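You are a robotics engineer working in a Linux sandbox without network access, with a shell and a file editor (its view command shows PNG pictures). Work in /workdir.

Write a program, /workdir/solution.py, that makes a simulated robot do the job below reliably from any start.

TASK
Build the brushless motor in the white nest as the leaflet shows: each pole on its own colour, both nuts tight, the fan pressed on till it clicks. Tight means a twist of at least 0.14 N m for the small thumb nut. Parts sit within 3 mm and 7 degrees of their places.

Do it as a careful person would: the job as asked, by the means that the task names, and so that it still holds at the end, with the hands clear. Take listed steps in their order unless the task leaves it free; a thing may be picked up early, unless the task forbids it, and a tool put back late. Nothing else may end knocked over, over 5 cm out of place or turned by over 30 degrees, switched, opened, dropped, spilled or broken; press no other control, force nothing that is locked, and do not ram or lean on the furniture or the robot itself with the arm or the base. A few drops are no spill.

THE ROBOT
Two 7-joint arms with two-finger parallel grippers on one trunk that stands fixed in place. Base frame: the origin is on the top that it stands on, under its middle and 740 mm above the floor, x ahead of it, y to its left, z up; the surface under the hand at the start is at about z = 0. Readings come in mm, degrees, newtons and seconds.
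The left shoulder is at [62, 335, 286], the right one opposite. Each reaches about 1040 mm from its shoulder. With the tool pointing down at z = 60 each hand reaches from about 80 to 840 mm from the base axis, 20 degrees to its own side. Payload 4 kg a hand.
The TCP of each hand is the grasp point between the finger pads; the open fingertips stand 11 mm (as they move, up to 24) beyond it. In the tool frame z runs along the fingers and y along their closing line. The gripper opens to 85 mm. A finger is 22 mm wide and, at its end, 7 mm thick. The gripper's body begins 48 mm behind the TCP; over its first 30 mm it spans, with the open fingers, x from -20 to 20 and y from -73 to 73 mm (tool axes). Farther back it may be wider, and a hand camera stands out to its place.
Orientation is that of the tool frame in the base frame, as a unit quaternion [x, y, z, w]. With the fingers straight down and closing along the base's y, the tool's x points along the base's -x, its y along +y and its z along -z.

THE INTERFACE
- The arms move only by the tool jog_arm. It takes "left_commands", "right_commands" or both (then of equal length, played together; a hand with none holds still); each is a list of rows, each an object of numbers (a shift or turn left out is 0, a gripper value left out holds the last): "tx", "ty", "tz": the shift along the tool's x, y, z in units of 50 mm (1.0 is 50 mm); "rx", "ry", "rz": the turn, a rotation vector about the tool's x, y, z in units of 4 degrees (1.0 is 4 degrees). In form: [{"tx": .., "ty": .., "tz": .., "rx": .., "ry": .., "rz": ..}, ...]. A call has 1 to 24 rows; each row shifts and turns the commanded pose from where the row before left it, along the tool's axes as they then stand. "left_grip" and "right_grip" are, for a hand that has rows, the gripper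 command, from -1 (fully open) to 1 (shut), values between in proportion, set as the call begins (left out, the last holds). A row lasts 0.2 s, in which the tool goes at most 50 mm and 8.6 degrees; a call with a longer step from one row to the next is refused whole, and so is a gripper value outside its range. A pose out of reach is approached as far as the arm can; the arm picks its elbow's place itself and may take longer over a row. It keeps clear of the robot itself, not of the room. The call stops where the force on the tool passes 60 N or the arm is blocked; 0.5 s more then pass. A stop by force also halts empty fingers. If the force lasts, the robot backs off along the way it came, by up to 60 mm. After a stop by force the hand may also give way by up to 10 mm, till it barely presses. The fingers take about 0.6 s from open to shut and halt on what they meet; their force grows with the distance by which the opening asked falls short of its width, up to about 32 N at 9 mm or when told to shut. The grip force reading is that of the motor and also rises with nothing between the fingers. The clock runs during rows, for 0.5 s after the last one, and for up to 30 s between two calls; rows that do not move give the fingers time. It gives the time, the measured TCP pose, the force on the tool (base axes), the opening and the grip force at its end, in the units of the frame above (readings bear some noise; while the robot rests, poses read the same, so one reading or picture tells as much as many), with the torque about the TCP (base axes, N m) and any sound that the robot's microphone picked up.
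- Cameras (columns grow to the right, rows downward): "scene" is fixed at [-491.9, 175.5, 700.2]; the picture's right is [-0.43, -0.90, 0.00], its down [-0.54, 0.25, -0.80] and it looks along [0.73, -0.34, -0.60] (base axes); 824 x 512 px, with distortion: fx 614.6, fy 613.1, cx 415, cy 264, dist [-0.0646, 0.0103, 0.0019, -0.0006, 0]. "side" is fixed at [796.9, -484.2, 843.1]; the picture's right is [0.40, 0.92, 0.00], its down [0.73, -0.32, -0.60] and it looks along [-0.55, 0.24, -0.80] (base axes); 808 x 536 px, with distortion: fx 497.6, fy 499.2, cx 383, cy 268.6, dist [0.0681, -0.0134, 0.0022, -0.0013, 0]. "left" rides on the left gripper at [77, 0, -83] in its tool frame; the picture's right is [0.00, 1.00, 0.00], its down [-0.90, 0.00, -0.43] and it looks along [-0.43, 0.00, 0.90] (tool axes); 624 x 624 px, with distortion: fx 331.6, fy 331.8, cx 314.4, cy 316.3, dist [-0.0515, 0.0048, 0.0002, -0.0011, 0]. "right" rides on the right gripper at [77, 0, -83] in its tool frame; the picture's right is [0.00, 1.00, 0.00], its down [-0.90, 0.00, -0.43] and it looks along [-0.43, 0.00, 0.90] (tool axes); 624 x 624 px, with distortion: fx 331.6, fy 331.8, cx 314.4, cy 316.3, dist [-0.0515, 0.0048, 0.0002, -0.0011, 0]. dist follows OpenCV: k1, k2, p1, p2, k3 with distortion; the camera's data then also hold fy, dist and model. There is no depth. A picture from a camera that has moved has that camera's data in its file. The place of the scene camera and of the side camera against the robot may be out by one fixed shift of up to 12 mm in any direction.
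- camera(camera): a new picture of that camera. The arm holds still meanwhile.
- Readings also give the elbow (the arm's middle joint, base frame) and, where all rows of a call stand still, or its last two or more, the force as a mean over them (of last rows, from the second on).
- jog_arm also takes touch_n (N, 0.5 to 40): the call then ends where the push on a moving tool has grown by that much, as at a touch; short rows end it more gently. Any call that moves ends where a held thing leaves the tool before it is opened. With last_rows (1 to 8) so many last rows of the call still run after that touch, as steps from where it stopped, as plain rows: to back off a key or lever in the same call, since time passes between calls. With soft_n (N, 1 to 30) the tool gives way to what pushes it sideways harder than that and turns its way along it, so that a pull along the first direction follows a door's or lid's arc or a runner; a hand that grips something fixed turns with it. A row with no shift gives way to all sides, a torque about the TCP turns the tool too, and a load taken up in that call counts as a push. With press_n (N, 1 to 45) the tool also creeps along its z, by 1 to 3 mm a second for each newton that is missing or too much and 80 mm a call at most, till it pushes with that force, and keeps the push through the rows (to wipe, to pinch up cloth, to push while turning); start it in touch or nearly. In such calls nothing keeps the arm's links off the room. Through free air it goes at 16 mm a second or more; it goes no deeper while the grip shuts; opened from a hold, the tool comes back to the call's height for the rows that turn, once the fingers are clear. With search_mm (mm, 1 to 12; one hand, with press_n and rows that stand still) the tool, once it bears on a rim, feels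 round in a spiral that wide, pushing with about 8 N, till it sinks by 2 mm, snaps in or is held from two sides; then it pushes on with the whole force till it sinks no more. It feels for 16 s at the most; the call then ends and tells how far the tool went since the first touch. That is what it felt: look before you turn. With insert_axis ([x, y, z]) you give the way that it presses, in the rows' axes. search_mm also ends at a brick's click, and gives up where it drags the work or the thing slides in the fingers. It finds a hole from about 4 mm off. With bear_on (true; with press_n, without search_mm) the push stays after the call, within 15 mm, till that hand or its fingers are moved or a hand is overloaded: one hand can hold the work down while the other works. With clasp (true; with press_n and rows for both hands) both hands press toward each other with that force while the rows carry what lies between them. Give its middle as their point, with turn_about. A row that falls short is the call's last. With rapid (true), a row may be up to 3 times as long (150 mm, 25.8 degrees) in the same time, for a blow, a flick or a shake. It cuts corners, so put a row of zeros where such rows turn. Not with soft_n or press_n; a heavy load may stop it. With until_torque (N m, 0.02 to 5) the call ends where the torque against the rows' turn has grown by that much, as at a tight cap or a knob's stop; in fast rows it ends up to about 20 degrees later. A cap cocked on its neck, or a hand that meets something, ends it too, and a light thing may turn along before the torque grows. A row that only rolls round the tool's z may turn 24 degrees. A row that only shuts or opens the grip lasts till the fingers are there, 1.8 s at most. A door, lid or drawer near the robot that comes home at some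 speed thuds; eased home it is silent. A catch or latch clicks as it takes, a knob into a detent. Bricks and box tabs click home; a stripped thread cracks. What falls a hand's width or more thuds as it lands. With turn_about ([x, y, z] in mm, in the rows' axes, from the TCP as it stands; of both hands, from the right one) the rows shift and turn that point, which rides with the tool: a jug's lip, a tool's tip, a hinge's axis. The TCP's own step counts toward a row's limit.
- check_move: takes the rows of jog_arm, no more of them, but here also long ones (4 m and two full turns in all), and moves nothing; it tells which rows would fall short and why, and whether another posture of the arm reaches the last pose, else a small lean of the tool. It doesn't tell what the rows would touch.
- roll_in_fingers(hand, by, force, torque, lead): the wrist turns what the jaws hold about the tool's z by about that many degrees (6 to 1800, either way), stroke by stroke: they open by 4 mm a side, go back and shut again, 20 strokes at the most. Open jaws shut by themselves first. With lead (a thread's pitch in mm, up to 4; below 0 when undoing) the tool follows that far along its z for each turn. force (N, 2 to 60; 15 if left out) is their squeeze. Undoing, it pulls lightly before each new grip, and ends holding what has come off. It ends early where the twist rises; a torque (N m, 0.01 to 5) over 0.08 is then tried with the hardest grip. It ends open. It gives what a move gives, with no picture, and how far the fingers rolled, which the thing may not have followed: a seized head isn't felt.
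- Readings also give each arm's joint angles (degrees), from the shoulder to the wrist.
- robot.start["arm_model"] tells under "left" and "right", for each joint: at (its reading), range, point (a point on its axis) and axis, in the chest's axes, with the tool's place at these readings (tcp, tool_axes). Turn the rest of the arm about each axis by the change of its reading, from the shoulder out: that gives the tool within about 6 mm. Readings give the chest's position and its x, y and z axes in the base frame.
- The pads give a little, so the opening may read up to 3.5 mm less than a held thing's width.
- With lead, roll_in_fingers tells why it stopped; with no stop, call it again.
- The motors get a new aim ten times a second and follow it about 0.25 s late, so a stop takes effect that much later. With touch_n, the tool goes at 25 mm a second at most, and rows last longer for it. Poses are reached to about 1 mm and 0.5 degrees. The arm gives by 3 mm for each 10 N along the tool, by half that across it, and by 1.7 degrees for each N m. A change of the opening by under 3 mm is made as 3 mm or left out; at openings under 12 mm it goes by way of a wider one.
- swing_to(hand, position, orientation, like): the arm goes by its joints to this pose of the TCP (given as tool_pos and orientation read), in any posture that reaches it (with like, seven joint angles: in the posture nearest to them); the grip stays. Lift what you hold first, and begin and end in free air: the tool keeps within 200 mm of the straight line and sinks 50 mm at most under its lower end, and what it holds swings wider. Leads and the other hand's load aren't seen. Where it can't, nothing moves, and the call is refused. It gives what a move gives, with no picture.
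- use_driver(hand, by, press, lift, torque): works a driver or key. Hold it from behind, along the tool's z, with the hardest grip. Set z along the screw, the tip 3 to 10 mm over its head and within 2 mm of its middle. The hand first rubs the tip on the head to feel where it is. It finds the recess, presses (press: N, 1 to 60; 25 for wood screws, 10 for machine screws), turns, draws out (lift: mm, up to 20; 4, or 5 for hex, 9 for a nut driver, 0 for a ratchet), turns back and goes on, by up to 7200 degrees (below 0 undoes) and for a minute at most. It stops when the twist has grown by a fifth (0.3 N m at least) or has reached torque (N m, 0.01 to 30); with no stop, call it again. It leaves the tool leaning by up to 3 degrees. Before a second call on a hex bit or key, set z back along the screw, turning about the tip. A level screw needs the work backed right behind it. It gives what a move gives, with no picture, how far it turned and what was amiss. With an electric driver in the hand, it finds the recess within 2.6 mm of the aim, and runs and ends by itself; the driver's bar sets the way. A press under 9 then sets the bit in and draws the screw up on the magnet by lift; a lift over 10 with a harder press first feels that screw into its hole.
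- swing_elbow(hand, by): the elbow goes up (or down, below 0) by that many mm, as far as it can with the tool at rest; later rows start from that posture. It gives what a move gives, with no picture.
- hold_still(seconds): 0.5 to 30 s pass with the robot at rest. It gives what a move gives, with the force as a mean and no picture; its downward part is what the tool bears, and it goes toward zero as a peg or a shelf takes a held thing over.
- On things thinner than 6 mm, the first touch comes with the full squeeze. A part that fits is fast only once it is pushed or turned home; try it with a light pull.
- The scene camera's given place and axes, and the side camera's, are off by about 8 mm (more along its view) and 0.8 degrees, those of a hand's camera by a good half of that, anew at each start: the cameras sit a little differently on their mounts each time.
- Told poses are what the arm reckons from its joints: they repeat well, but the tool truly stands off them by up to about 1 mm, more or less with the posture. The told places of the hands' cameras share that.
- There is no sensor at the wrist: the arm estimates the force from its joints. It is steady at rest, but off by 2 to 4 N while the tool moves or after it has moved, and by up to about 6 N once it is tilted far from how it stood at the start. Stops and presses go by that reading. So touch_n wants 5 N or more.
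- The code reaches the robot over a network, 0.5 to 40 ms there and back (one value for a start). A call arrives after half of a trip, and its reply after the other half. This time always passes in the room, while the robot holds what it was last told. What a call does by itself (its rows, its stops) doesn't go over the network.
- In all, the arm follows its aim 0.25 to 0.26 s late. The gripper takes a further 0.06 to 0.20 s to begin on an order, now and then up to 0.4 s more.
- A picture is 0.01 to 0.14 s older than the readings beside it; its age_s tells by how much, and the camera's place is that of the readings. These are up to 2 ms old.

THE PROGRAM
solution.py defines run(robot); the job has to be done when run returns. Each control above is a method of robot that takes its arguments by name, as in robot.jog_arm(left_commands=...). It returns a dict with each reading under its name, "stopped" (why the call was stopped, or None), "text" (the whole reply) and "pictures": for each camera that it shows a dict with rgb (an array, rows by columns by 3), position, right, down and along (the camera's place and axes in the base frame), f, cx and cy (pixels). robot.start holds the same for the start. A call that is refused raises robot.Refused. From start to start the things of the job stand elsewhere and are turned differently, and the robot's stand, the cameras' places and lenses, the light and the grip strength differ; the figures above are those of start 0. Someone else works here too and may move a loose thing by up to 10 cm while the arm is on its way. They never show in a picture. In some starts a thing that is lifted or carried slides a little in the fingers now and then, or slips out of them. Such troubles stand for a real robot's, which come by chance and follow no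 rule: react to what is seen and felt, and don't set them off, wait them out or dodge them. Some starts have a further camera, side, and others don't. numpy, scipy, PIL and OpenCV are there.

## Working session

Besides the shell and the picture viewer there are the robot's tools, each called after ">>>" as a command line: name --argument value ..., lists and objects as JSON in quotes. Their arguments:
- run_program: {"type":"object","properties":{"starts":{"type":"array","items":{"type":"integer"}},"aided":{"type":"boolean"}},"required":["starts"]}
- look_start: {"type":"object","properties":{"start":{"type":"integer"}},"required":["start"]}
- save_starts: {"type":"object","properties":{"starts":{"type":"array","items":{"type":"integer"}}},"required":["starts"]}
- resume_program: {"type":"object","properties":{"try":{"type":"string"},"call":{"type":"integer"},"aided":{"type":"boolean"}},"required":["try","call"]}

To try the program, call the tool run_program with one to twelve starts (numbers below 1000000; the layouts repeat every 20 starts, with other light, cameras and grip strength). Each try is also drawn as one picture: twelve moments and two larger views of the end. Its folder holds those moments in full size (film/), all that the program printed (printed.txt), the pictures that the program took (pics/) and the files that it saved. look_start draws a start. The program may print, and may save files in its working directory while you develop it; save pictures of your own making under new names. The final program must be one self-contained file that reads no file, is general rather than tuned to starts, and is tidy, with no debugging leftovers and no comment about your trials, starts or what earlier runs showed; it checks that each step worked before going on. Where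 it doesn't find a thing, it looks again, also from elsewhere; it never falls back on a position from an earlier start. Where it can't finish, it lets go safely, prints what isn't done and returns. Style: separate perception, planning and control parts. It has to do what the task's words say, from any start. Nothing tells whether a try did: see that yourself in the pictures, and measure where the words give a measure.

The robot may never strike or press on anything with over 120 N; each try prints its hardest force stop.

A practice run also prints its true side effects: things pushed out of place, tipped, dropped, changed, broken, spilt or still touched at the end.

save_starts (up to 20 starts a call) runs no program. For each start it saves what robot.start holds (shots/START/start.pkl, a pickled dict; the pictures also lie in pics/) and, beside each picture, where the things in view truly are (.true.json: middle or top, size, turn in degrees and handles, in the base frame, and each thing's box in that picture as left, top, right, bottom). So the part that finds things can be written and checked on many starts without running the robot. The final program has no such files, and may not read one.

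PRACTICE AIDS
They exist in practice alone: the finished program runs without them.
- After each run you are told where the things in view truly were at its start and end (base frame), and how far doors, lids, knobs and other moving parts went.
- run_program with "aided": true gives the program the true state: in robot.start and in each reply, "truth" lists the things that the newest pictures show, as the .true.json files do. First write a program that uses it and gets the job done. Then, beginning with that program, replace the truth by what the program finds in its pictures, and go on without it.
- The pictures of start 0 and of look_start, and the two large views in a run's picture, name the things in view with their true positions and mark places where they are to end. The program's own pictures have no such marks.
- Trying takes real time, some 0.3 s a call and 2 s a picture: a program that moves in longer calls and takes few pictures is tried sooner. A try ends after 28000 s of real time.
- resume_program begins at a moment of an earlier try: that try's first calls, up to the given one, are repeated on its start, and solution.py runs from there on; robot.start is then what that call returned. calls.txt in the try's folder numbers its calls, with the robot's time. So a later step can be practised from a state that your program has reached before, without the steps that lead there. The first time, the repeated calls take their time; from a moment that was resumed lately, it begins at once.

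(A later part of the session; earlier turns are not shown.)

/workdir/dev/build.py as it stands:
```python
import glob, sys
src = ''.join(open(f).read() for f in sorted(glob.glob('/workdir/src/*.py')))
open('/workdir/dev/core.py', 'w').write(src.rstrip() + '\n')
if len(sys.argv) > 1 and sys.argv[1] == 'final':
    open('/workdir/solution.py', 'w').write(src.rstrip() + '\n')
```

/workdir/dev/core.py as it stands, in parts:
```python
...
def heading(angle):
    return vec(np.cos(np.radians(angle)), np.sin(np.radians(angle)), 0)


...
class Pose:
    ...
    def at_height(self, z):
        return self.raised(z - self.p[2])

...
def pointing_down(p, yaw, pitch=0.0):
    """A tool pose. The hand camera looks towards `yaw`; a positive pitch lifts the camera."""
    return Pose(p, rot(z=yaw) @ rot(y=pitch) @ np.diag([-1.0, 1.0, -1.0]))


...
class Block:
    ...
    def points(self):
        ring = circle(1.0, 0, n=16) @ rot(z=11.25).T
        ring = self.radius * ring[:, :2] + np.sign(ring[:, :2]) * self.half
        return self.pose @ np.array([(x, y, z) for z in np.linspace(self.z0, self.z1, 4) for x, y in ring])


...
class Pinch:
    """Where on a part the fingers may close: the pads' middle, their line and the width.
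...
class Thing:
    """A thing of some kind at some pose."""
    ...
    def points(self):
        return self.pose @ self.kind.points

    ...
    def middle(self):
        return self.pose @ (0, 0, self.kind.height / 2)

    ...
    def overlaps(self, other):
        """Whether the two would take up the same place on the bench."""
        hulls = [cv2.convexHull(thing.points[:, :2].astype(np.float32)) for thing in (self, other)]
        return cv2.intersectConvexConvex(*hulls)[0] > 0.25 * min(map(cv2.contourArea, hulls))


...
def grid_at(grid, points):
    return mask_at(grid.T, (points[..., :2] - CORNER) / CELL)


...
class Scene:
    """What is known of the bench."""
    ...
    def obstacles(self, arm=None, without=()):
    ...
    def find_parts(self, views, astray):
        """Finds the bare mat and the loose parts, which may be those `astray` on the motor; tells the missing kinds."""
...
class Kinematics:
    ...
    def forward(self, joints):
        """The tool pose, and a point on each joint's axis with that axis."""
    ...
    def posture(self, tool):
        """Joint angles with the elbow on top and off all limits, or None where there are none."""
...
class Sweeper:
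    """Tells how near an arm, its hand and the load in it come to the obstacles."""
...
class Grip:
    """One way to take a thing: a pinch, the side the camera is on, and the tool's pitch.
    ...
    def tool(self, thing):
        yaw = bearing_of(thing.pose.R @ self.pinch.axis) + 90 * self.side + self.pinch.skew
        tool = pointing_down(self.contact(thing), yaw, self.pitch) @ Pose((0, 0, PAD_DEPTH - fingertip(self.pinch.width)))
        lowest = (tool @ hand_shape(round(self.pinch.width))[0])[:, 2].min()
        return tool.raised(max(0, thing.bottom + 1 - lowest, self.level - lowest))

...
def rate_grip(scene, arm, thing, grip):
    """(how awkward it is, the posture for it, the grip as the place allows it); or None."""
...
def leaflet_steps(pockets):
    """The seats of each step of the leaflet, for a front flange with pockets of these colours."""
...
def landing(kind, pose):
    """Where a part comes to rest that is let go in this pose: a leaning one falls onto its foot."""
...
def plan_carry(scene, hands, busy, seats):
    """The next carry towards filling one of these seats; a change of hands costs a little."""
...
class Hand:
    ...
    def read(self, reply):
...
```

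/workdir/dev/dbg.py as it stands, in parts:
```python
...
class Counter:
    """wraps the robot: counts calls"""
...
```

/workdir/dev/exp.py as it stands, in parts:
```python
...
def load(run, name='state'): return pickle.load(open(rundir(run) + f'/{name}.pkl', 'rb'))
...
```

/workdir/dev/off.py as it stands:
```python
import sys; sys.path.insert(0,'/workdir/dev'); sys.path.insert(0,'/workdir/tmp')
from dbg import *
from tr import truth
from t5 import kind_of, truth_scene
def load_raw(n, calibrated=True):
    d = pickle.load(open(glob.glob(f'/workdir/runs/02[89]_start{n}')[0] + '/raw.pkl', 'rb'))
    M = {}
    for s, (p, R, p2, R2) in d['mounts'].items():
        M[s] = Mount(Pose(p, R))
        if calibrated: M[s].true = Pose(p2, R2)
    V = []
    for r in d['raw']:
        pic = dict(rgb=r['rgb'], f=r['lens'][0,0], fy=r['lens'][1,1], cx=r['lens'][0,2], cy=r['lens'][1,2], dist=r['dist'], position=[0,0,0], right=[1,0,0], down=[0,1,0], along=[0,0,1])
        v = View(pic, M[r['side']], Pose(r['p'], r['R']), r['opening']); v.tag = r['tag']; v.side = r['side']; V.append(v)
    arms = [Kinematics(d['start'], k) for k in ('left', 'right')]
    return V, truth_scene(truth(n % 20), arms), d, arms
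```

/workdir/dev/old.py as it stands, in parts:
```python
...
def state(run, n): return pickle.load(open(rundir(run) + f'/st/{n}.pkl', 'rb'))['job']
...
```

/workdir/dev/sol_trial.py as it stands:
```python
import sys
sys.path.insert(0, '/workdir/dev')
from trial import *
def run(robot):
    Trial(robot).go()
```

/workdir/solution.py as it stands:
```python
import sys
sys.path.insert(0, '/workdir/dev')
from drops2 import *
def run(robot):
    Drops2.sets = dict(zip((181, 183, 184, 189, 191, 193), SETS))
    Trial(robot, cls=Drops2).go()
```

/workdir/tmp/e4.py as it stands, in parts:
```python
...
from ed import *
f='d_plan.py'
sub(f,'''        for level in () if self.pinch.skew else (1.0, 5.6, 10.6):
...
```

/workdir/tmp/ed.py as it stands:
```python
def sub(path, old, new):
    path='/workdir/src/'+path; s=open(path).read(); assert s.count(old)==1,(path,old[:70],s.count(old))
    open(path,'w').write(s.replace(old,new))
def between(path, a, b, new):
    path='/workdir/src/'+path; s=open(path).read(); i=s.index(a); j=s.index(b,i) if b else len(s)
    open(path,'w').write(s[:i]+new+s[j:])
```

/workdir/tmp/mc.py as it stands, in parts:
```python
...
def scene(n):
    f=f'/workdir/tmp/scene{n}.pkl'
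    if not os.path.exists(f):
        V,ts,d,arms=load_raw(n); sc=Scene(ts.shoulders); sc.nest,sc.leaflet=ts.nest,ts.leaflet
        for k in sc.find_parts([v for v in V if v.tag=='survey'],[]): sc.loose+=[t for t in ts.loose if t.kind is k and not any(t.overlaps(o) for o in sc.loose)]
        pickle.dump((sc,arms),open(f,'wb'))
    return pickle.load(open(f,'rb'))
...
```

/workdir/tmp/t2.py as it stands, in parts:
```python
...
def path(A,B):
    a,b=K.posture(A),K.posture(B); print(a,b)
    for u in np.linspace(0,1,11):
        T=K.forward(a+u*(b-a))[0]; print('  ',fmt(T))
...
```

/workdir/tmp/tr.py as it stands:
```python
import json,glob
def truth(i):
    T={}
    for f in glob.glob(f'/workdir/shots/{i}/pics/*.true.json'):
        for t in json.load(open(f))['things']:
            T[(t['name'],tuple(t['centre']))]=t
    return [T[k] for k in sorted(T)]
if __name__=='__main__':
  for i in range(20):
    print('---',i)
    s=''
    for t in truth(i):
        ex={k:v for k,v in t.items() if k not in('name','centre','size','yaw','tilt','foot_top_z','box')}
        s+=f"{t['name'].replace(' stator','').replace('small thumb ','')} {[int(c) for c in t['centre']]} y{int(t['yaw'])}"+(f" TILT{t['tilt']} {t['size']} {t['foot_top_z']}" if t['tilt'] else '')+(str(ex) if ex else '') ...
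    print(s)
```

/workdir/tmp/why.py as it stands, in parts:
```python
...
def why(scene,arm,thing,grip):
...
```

```bash
cd /workdir && cat > tmp/y1.py <<'EOF'
import sys,time,collections; sys.path.insert(0,'/workdir/tmp')
from why import *
def push_why(scene,hands,thing):
    C=collections.Counter()
    offsets = (thing.points - thing.middle) * (1, 1, 0)
    for hand, angle, length in itertools.product(hands, range(0, 360, 20), (40, 70, 100)):
        way, sweeper = heading(angle), Sweeper(hand.arm, scene.obstacles(hand.arm, without=[thing]), 0)
        gaps = [sweeper.gap(thing.points + shift * way) for shift in range(0, length + 1, 10)]
        if gaps[-1] < 20: C['end']+=1; continue
        if min(gaps) < min(gaps[0], 2) - 1: C['min']+=1; continue
        if not grid_at(scene.bare, thing.middle + (length + 30) * way): C['bare']+=1; continue
        behind = thing.middle * (1, 1, 0) + ((offsets @ way).min() - 16) * way
        ahead = thing.points[(np.abs(offsets @ heading(angle + 90)) < 11) & (offsets @ way < 0), 2]
        for level, side in itertools.product([level + 1 for level in LEVELS if np.any(ahead > level + 4)], (1, -1)):
            grip = Grip(Pinch(thing.pose.inv @ (behind + (level + PAD_DEPTH) * UP), way @ thing.pose.R, 0), side, 0, 0)
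            start, rated = grip.tool(thing), rate_grip(scene, hand.arm, thing, grip)
            if not rated:
                w=why(scene,hand.arm,thing,grip); C['reach' if w=='reach' else 'coll']+=1
                if w!='reach' and length==100 and side==1: print(hand.side,angle,level,w)
                continue
            C['ok']+=1
    print(thing.kind.name,thing.middle.round(),round(thing.pose.tilt),round(gaps[0],1),C)
for run,n,name in (('040_start184',998,'rear flange'),('040_start191',470,'connection ring'),('040_start183',256,'pole')):
    job=state(run,n)
    for h in job.hands: h.arm.shunned=[]
    for th in job.scene.loose:
        if name in th.kind.name: push_why(job.scene,job.hands,th)
EOF
timeout 500 python3 tmp/y1.py; cat tmp/u13.out
```

```text
rear flange [293. -43.   5.] 0 -0.9 Counter({'end': 108})
left 140 2.0  [body-thing 29.5 body z 41.0 fing z 2.0 at -3.5 line -3.5 post 20.5 lift -3.5]
left 140 6.6  [body-thing 34.1 body z 45.6 fing z 6.6 at -2.4 line -2.4 post 20.5 lift -2.4]
left 160 2.0  [body-thing 29.5 body z 41.0 fing z 2.0 at -2.6 line -2.6 post 22.6 lift -2.6]
left 160 6.6  [body-thing 34.1 body z 45.6 fing z 6.6 at -0.9 line -0.9 post 22.6 lift -0.9]
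right 140 2.0  [body-thing 29.5 body z 41.0 fing z 2.0 at -3.5 line -3.5 post 20.5 lift -3.5]
right 140 6.6  [body-thing 34.1 body z 45.6 fing z 6.6 at -2.4 line -2.4 post 20.5 lift -2.4]
right 160 2.0  [body-thing 29.5 body z 41.0 fing z 2.0 at -2.6 line -2.6 post 22.6 lift -2.6]
right 160 6.6  [body-thing 34.1 body z 45.6 fing z 6.6 at -0.9 line -0.9 post 22.6 lift -0.9]
connection ring [318. 128.   6.] 0 -4.0 Counter({'end': 102, 'coll': 14, 'ok': 6, 'reach': 4})
left 120 2.0  [body-thing 24.2 body z 41.0 fing z 2.0 at -2.0 line -2.0 post 43.0 lift -2.0]
left 120 6.6  [body-thing 28.8 body z 45.6 fing z 6.6 at -0.9 line -0.9 post 43.0 lift -0.9]
left 140 2.0  [body-thing 24.1 body z 41.0 fing z 2.0 at -3.5 line -3.5 post 43.0 lift -3.5]
left 140 6.6  [body-thing 28.7 body z 45.6 fing z 6.6 at -2.4 line -2.4 post 43.0 lift -2.4]
left 160 2.0  [body-thing 24.1 body z 41.0 fing z 2.0 at -3.5 line -3.5 post 43.0 lift -3.5]
left 160 6.6  [body-thing 28.7 body z 45.6 fing z 6.6 at -2.4 line -2.4 post 43.0 lift -2.4]
left 180 2.0  [body-thing 24.3 body z 41.0 fing z 2.0 at -3.5 line -3.5 post 43.0 lift -3.5]
left 180 6.6  [body-thing 28.9 body z 45.6 fing z 6.6 at -0.9 line -0.9 post 43.0 lift -0.9]
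left 220 2.0  [body-thing 24.2 body z 41.0 fing z 2.0 at -3.5 line -3.5 post 43.0 lift -3.5]
left 220 6.6  [body-thing 28.8 body z 45.6 fing z 6.6 at -2.4 line -2.4 post 43.0 lift -2.4]
left 240 2.0  [body-thing 24.3 body z 41.0 fing z 2.0 at -2.2 line -2.2 post 43.0 lift -2.2]
left 240 6.6  [body-thing 28.8 body z 45.6 fing z 6.6 at -0.9 line -0.9 post 43.0 lift -0.9]
left 260 2.0  [body-thing 24.4 body z 41.0 fing z 2.0 at -2.0 line -2.0 post 45.2 lift -2.0]
right 140 2.0  [body-thing 24.1 body z 41.0 fing z 2.0 at -3.5 line -3.5 post 43.0 lift -3.5]
right 140 6.6  [body-thing 28.7 body z 45.6 fing z 6.6 at -2.4 line -2.4 post 43.0 lift -2.4]
right 160 2.0  [body-thing 24.1 body z 41.0 fing z 2.0 at -3.5 line -3.5 post 43.0 lift -3.5]
right 160 6.6  [body-thing 28.7 body z 45.6 fing z 6.6 at -2.4 line -2.4 post 43.0 lift -2.4]
right 180 2.0  [body-thing 24.3 body z 41.0 fing z 2.0 at -3.5 line -3.5 post 43.0 lift -3.5]
right 180 6.6  [body-thing 28.9 body z 45.6 fing z 6.6 at -0.9 line -0.9 post 43.0 lift -0.9]
right 200 2.0  [body-thing 24.1 body z 41.0 fing z 2.0 at -3.5 line -3.5 post 43.0 lift -3.5]
right 200 6.6  [body-thing 28.7 body z 45.6 fing z 6.6 at -2.4 line -2.4 post 43.0 lift -2.4]
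right 220 2.0  [body-thing 24.2 body z 41.0 fing z 2.0 at -3.5 line -3.5 post 43.0 lift -3.5]
right 220 6.6  [body-thing 28.8 body z 45.6 fing z 6.6 at -2.4 line -2.4 post 43.0 lift -2.4]
right 240 2.0  [body-thing 24.3 body z 41.0 fing z 2.0 at -2.2 line -2.2 post 43.0 lift -2.2]
right 240 6.6  [body-thing 28.8 body z 45.6 fing z 6.6 at -0.9 line -0.9 post 43.0 lift -0.9]
right 260 2.0  [body-thing 24.4 body z 41.0 fing z 2.0 at -2.0 line -2.0 post 45.2 lift -2.0]
red pole [ 255. -162.    7.] 97 -1.9 Counter({'coll': 126, 'end': 70, 'ok': 57, 'reach': 17})
63  | red pole 1 [ 256 -160]->[ 130 -140] t0 pitch-20 w24/40 c31 3s | thumb nut -1 [ 149 -315]->[170 -60] t0 pitch-40 w20/36 c29 25s [70s]
64  | red pole 1 [ 243 -134]->[ 130 -160] t0 pitch-20 w24/40 c21 2s | fan -1 [128 231]->[ 90 120] t0 pitch-10 w44/60 c15 23s [83s]
```

```bash
cd /workdir && python3 - <<'EOF'
import sys; sys.path.insert(0,'/workdir/tmp')
from ed import *
sub('d_plan.py','if np.any(ahead > level + 4)]','if level == 1 or np.any(ahead > level + 7)]')
EOF
python3 dev/build.py; ps aux | grep u13 | head -3; cat tmp/u13.out
```

```text
agent     3011  0.0  0.0   7696  3168 ?        S    20:29   0:00 timeout 560 python3 tmp/u13.py 63 64 71 73 74 77 61 69
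agent     3091  0.0  0.0   4320  2624 ?        S    20:35   0:00 grep u13
63  | red pole 1 [ 256 -160]->[ 130 -140] t0 pitch-20 w24/40 c31 3s | thumb nut -1 [ 149 -315]->[170 -60] t0 pitch-40 w20/36 c29 25s [70s]
64  | red pole 1 [ 243 -134]->[ 130 -160] t0 pitch-20 w24/40 c21 2s | fan -1 [128 231]->[ 90 120] t0 pitch-10 w44/60 c15 23s [83s]
```

```bash
cd /workdir && sleep 120; cat tmp/u13.out; cat > tmp/y2.py <<'EOF'
import sys,time,collections; sys.path.insert(0,'/workdir/dev')
from off import *
class H:
    def __init__(s,arm): s.arm=arm; s.side='left' if arm.sign>0 else 'right'; s.joints=arm.posture(pointing_down(arm.shoulder+400*heading(-40*arm.sign),180-40*arm.sign).at_height(300)); s.pose=arm.forward(s.joints)[0]
def setup(n):
  f=f'/workdir/tmp/scene{n}.pkl'
  V,ts,d,arms=load_raw(n)
  import trial
  if os.path.exists(f): sc=pickle.load(open(f,'rb'))
  else:
    S=[v for v in V if v.tag=='survey']
    sc=Scene(ts.shoulders); sc.nest,sc.leaflet=ts.nest,ts.leaflet
    miss=sc.find_parts(S,[])
    for k in miss: sc.loose+=[t for t in ts.loose if t.kind is k and not any(t.overlaps(o) for o in sc.loose)]
    pickle.dump(sc,open(f,'wb'))
  return sc,[H(a) for a in arms],arms
if __name__=='__main__':
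 for n in map(int,sys.argv[1:]):
  sc,hands,arms=setup(n); busy=hands[0]; T=0; print('==',n,flush=True)
  for step in leaflet_steps(list(PAINTS)):
    step=list(step)
    while step:
      t0=time.time(); p=plan_carry(sc,hands,busy,[q for q in step if not q.late] or step); dt=time.time()-t0; T+=dt
      if p is None: print(f' | NONE {step[0].kind.name} {dt:.0f}s',flush=True); break
      busy=p.hand; seat=p.thing; p.final=p.seat; sh=sum(len(a.shunned) for a in arms)
      if not p.final or p.cost>30 or dt>8 or sh: print(f' | {seat.kind.name} {p.hand.arm.sign} {p.thing.middle[:2].astype(int)} t{p.thing.pose.tilt:.0f}->{p.pose.p[:2].astype(int)} t{p.pose.tilt:.0f} pitch{p.grip.pitch} w{p.grip.pinch.width}/{p.grip.opening:.0f} lev{p.grip.level} c{p.cost:.0f} {dt:.0f}s shun {sh}',flush=True)
      if p.final: sc.loose.remove(p.thing); sc.seated[p.seat]=Thing(seat.kind,p.pose); step.remove(p.seat)
      for a in arms: a.shunned=[]
      p.thing.pose=landing(seat.kind,p.pose)
  print(f'[{T:.0f}s]',flush=True)
EOF
timeout 400 python3 tmp/y2.py 71
```

```text
63  | red pole 1 [ 256 -160]->[ 130 -140] t0 pitch-20 w24/40 c31 3s | thumb nut -1 [ 149 -315]->[170 -60] t0 pitch-40 w20/36 c29 25s [70s]
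64  | red pole 1 [ 243 -134]->[ 130 -160] t0 pitch-20 w24/40 c21 2s | fan -1 [128 231]->[ 90 120] t0 pitch-10 w44/60 c15 23s [83s]
71  | red pole -1 [257 -32]->[127 136] t90 pitch0 w24/40 c34 20s | red pole -1 [110 140]->[110 140] t0 pitch-20 w24/40 c18 5s | housing -1 [171 332]->[ 90 140] t0 pitch-10 w56/72 c18 18s | thumb nut -1 [ 104 -208]->[170 -60] t0 pitch-40 w20/36 c26 40s (shun 2 thumb nut) [130s]
== 71
 | red pole -1 [257 -32] t90->[127 136] t90 pitch0 w24/40 lev1.0 c34 18s shun 0
 | red pole -1 [110 140] t90->[110 140] t0 pitch-20 w24/40 lev1.0 c18 4s shun 0
 | housing -1 [171 332] t0->[ 90 140] t0 pitch-10 w56/72 lev1.0 c18 17s shun 0
 | thumb nut -1 [ 398 -118] t0->[300  14] t0 pitch0 w20/36 lev1.0 c8 10s shun 0
 | thumb nut -1 [ 104 -208] t0->[170 -60] t0 pitch-40 w20/36 lev1.0 c26 41s shun 2
 | thumb nut -1 [170 -60] t0->[300  86] t0 pitch0 w20/36 lev1.0 c14 8s shun 0
[125s]
```

```bash
cd /workdir && cp solution.py tmp/sol_drops2.py && python3 dev/build.py final && python3 -c "import ast;ast.parse(open('solution.py').read())" && wc solution.py
```

```text
  2043  12406 101645 solution.py
```

>>> run_program --starts '[203,211]'

```text
start 203: the program ran to its end; ended at 1541 s after 708 calls; force stops 0; side effects: none; picture: runs/041_start203/film.png
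truly, at the start (base frame, mm): front flange middle [210.0, 193.0, 36.0], turned -128.0 degrees; red stator pole middle [232.0, -250.0, 18.0], turned 87.0 degrees; yellow stator pole middle [167.0, -21.0, 18.0], turned -141.0 degrees; blue stator pole middle [466.0, -104.0, 18.0], turned 166.0 degrees; red stator pole middle [256.0, -161.0, 8.0], turned 46.0 degrees; yellow stator pole middle [492.0, -18.0, 18.0], turned -84.0 degrees; blue stator pole middle [304.0, -342.0, 18.0], turned 43.0 degrees; magnet rotor middle [395.0, 175.0, 56.0], turned -90.0 degrees; connection ring middle [443.0, 460.0, 6.0], turned -59.0 degrees; stator housing middle [382.0, 288.0, 24.0], turned 30.0 degrees; rear bearing middle [246.0, -315.0, 4.0], turned -67.0 degrees; rear flange middle [471.0, -266.0, 5.0], turned 8.0 degrees; small thumb nut middle [150.0, -317.0, 7.0], turned 26.0 degrees; small thumb nut middle [426.0, -22.0, 7.0], turned 88.0 degrees; cooling fan middle [259.0, 332.0, 8.0], turned 140.0 degrees; leaflet middle [643.0, -7.0, 133.0], turned -92.0 degrees
truly, at the end (base frame, mm): front flange middle [300.0, 50.0, 68.0], turned -90.0 degrees; yellow stator pole middle [282.0, 50.0, 58.0], turned -180.0 degrees; blue stator pole middle [310.0, 66.0, 58.0], turned 58.0 degrees; red stator pole middle [291.0, 67.0, 58.0], turned 119.0 degrees; yellow stator pole middle [319.0, 50.0, 58.0], turned 0.0 degrees; blue stator pole middle [291.0, 34.0, 58.0], turned -122.0 degrees; magnet rotor middle [300.0, 50.0, 64.0], turned -123.0 degrees; connection ring middle [301.0, 50.0, 78.0], turned -91.0 degrees; stator housing middle [300.0, 50.0, 64.0], turned 16.0 degrees; rear bearing middle [300.0, 50.0, 90.0], turned 21.0 degrees; rear flange middle [300.0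, 49.0, 93.0], turned 90.0 degrees; small thumb nut middle [300.0, 86.0, 104.0], turned -72.0 degrees; small thumb nut middle [300.0, 14.0, 104.0], turned 90.0 degrees; cooling fan middle [300.0, 50.0, 112.0], turned 97.0 degrees
Trouble: the red pole is not where it was
The motor is built.

start 211: the program ran to its end; ended at 1489 s after 682 calls; force stops 0; side effects: bl housing on the floor; picture: runs/041_start211/film.png
truly, at the start (base frame, mm): front flange middle [225.0, 163.0, 36.0], turned 63.0 degrees; red stator pole middle [257.0, -32.0, 6.0], turned 168.0 degrees; yellow stator pole middle [451.0, 206.0, 18.0], turned -18.0 degrees; blue stator pole middle [464.0, 40.0, 18.0], turned -112.0 degrees; red stator pole middle [428.0, -7.0, 18.0], turned 138.0 degrees; yellow stator pole middle [407.0, 48.0, 18.0], turned -35.0 degrees; blue stator pole middle [133.0, 35.0, 18.0], turned -66.0 degrees; magnet rotor middle [395.0, 175.0, 56.0], turned -90.0 degrees; connection ring middle [392.0, 340.0, 6.0], turned -46.0 degrees; stator housing middle [171.0, 333.0, 24.0], turned -79.0 degrees; rear bearing middle [312.0, 182.0, 4.0], turned -61.0 degrees; rear flange middle [437.0, -288.0, 5.0], turned -123.0 degrees; small thumb nut middle [105.0, -208.0, 7.0], turned -100.0 degrees; small thumb nut middle [399.0, -119.0, 7.0], turned 29.0 degrees; cooling fan middle [289.0, 265.0, 8.0], turned 57.0 degrees; leaflet middle [625.0, -49.0, 133.0], turned -90.0 degrees
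truly, at the end (base frame, mm): 
Trouble: the red pole slipped out of the fingers
Trouble: the housing slipped out of the fingers
Trouble: no housing was found that a hand can take
Trouble: no housing was found that a hand can take
Trouble: no housing was found that a hand can take
Trouble: no housing was found that a hand can take
Trouble: no housing was found that a hand can take
Not done: housing, bearing, rear flange, thumb nut, thumb nut, fan
```

```bash
cd /workdir && ls runs/041_start211 && wc -l runs/041_start211/calls.txt && cat runs/041_start211/printed.txt && sed -n 1,3p runs/041_start211/calls.txt | cut -c1-300 && grep -n "thud\|heard\|left the\|stopped" runs/041_start211/calls.txt | cut -c1-260 | tail -20
```

```text
calls.txt
film
film.png
pics
printed.txt
solution.py
681 runs/041_start211/calls.txt
Trouble: the red pole slipped out of the fingers
Trouble: the housing slipped out of the fingers
Trouble: no housing was found that a hand can take
Trouble: no housing was found that a hand can take
Trouble: no housing was found that a hand can take
Trouble: no housing was found that a hand can take
Trouble: no housing was found that a hand can take
Not done: housing, bearing, rear flange, thumb nut, thumb nut, fan
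1 1.0 s jog_arm
2 1.7 s jog_arm
3 2.4 s jog_arm
```

View /workdir/runs/041_start211/film.png

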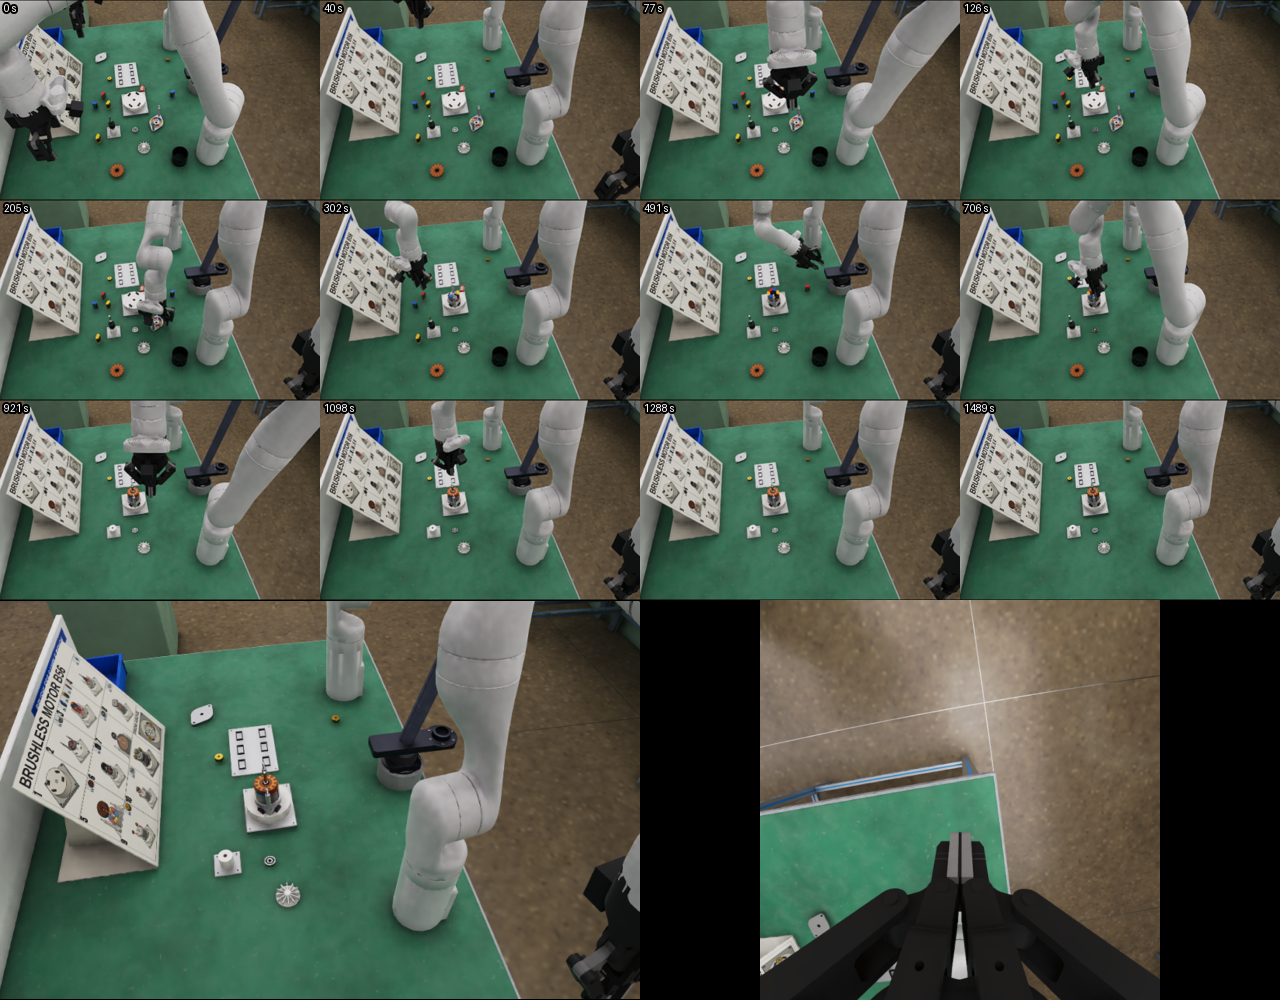

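```bash
cd /workdir && awk '$2>790 && $2<925' runs/041_start211/calls.txt | tr '\n' ';' | cut -c1-2500; echo; ls runs/041_start211/pics | grep png | tr '\n' ' ' | cut -c1-3000; python3 - <<'EOF'
import json,glob,os
fs=sorted(glob.glob('/workdir/runs/041_start211/pics/*.json'),key=lambda f:int(os.path.basename(f).split('_')[0]))
print(json.load(open(fs[10])).keys())
for f in fs[80:125]:
    d=json.load(open(f)); print(os.path.basename(f),[round(x) for x in d['position']],end='; ')
EOF
```

```text
412 791.0 s swing_to;413 795.1 s swing_to;414 796.5 s jog_arm;415 800.0 s swing_to;416 803.4 s swing_to;417 806.5 s swing_to;418 806.6 s camera;419 807.3 s jog_arm;420 809.9 s jog_arm;421 810.6 s jog_arm;422 811.3 s jog_arm;423 812.0 s jog_arm;424 813.1 s jog_arm;425 813.1 s camera;426 814.0 s jog_arm;427 816.6 s swing_to;428 816.6 s camera;429 817.3 s jog_arm;430 818.0 s jog_arm;431 818.8 s jog_arm;432 821.2 s jog_arm;433 821.9 s jog_arm;434 822.8 s jog_arm;435 823.9 s jog_arm;436 828.7 s jog_arm;437 833.8 s swing_to;438 833.8 s camera;439 834.5 s jog_arm;440 836.9 s jog_arm;441 837.6 s jog_arm;442 838.3 s jog_arm;443 839.0 s jog_arm;444 840.1 s jog_arm;445 840.1 s camera;446 840.9 s jog_arm;447 843.5 s swing_to;448 844.4 s jog_arm;449 845.5 s jog_arm;450 846.2 s jog_arm;451 847.5 s jog_arm;452 855.5 s swing_to;453 855.5 s camera;454 860.3 s swing_to;455 860.3 s camera;456 868.8 s swing_to;457 868.8 s camera;458 870.0 s jog_arm;459 871.5 s swing_to;460 871.5 s camera;461 873.9 s swing_to;462 877.1 s swing_to;463 877.1 s camera;464 880.6 s swing_to;465 880.6 s camera;466 884.9 s swing_to;467 884.9 s camera;468 891.0 s swing_to;469 891.0 s camera;470 897.2 s swing_to;471 897.2 s camera;472 899.6 s swing_to;473 899.6 s camera;474 903.8 s swing_to;475 903.8 s camera;476 908.5 s swing_to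;477 909.8 s jog_arm;478 914.4 s swing_to;479 914.4 s camera;480 918.6 s swing_to;481 918.6 s camera;482 921.1 s swing_to;483 921.1 s camera;

000_left.png 000_right.png 000_scene.png 000_side.png 015_right.png 017_right.png 020_right.png 023_right.png 026_right.png 028_right.png 031_right.png 039_left.png 041_left.png 044_left.png 047_left.png 050_left.png 052_left.png 055_left.png 059_left.png 061_left.png 064_left.png 066_left.png 068_left.png 071_left.png 080_right.png 082_right.png 085_right.png 087_right.png 089_right.png 091_right.png 096_right.png 104_right.png 108_right.png 117_right.png 121_right.png 129_right.png 133_right.png 141_right.png 145_right.png 152_right.png 157_right.png 165_right.png 169_right.png 176_right.png 179_right.png 188_right.png 191_right.png 199_right.png 202_right.png 215_right.png 219_right.png 226_right.png 231_right.png 243_right.png 248_right.png 255_right.png 259_right.png 270_right.png 273_right.png 280_right.png 287_right.png 301_right.png 304_right.png 311_right.png 320_right.png 322_right.png 324_right.png 327_right.png 329_right.png 331_right.png 334_right.png 336_right.png 338_right.png 340_right.png 342_right.png 347_left.png 349_left.png 351_left.png 353_left.png 355_left.png 357_left.png 359_left.png 361_left.png 365_left.png 372_left.png 376_left.png 388_left.png 395_left.png 398_left.png 411_left.png 414_left.png 421_left.png 424_left.png 432_left.png 437_left.png 444_left.png 448_left.png 456_left.png 465_right.png 472_right.png 475_right.png 486_right.png 493_right.png 501_right.png 503_right.png 505_right.png 508_right.png 512_right.png 514_right.png 516_right.png 518_right.png 520_right.png 522_right.png 524_right.png 528_left.png 530_left.png 533_left.png 535_left.png 537_left.png 539_left.png 541_left.png 544_left.png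 551_left.png 553_left.png 555_left.png 558_left.png 560_left.png 562_left.png 564_left.png 566_left.png 569_left.png 571_left.png 573_left.png 577_right.png 579_right.png 581_right.png 583_right.png 585_right.png 587_right.png 589_right.png 591_right.png 598_right.png 600_right.png 602_right.png 605_right.png 608_right.png 610_right.png 612_right.png 614_right.png 616_right.png 618_right.png 620_right.png 625_left.png 627_left.png 629_left.png 631_left.png 633_left.png 635_left.png 637_left.png 639_left.png 646_left.png 648_left.png 650_left.png 653_left.png 655_left.png 657_left.png 659_left.png 661_left.png 663_left.png 665_left.png 667_left.png 672_right.png 674_right.png 676_right.png 678_right.png 680_right.png 682_right.png 684_right.png 687_right.png 694_right.png 696_right.png 698_right.png 701_right.png 703_right.png 705_right.png 707_right.png 709_right.png 711_right.png 713_right.png 715_right.png 719_left.png 721_left.png 723_left.png 726_left.png 728_left.png 730_left.png 732_left.png 734_left.png 
dict_keys(['position', 'right', 'down', 'along', 'f', 'cx', 'cy', 'fy', 'dist', 'model', 'age_s'])
357_left.json [175, 123, 434]; 359_left.json [-60, 159, 434]; 361_left.json [274, -23, 282]; 365_left.json [202, -146, 120]; 372_left.json [197, -132, 77]; 376_left.json [163, -99, 148]; 388_left.json [90, -177, 176]; 395_left.json [90, -177, 132]; 398_left.json [357, 105, 252]; 411_left.json [356, 106, 223]; 414_left.json [456, 222, 247]; 421_left.json [455, 223, 190]; 424_left.json [365, 88, 304]; 432_left.json [366, 87, 232]; 437_left.json [365, 412, 147]; 444_left.json [374, 415, 108]; 448_left.json [299, 127, 236]; 456_left.json [301, 127, 232]; 465_right.json [272, 314, 169]; 472_right.json [262, 314, 118]; 475_right.json [260, 224, 133]; 486_right.json [226,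 146, 181]; 493_right.json [227, 146, 132]; 501_right.json [341, 114, 292]; 503_right.json [374, 26, 291]; 505_right.json [248, 106, 291]; 508_right.json [264, 117, 283]; 512_right.json [-119, -224, 434]; 514_right.json [82, -95, 435]; 516_right.json [327, -306, 435]; 518_right.json [358, 48, 435]; 520_right.json [270, -348, 435]; 522_right.json [356, -321, 435]; 524_right.json [97, -564, 435]; 528_left.json [98, 564, 434]; 530_left.json [356, 321, 435]; 533_left.json [269, 349, 434]; 535_left.json [357, -49, 435]; 537_left.json [327, 305, 434]; 539_left.json [81, 94, 434]; 541_left.json [-120, 223, 434]; 544_left.json [273, -22, 282]; 551_left.json [349, -9, 290]; 553_left.json [256, -14, 290]; 555_left.json [369, 83, 290]; 
```

```bash
cd /workdir && python3 - <<'EOF'
import cv2,numpy as np
d='/workdir/runs/041_start211/pics/'
ims=[cv2.resize(cv2.imread(d+n+'.png'),(440,440)) for n in ('465_right','472_right','475_right','486_right','493_right','501_right')]
cv2.imwrite('/workdir/tmp/a.png',np.vstack([np.hstack(ims[:3]),np.hstack(ims[3:])]))
EOF
```

```text
(no output)
```

View /workdir/tmp/a.png

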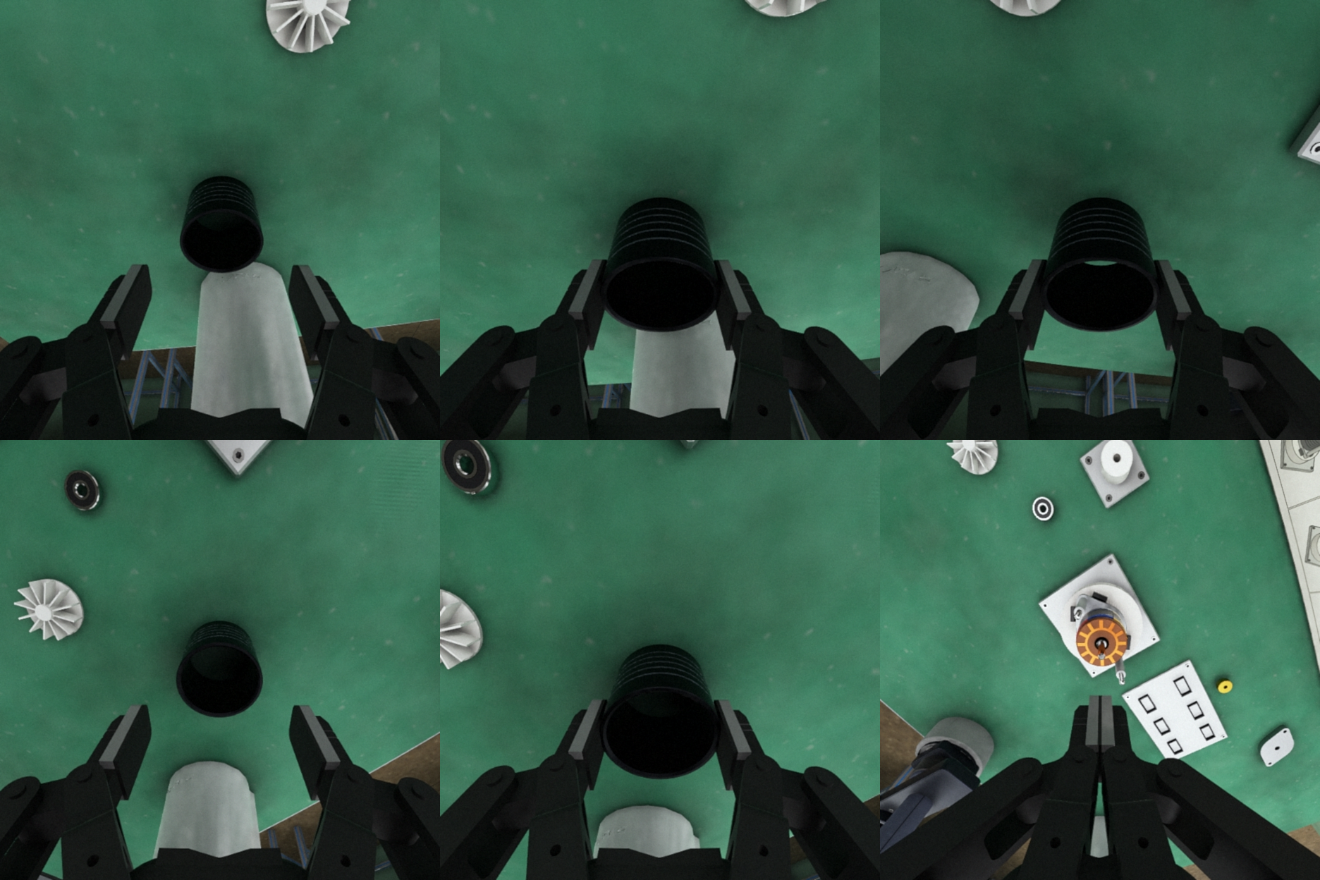

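```bash
cd /workdir && cp solution.py tmp/solution_041.py && cp dev/sol_trial.py solution.py
```

```text
(no output)
```

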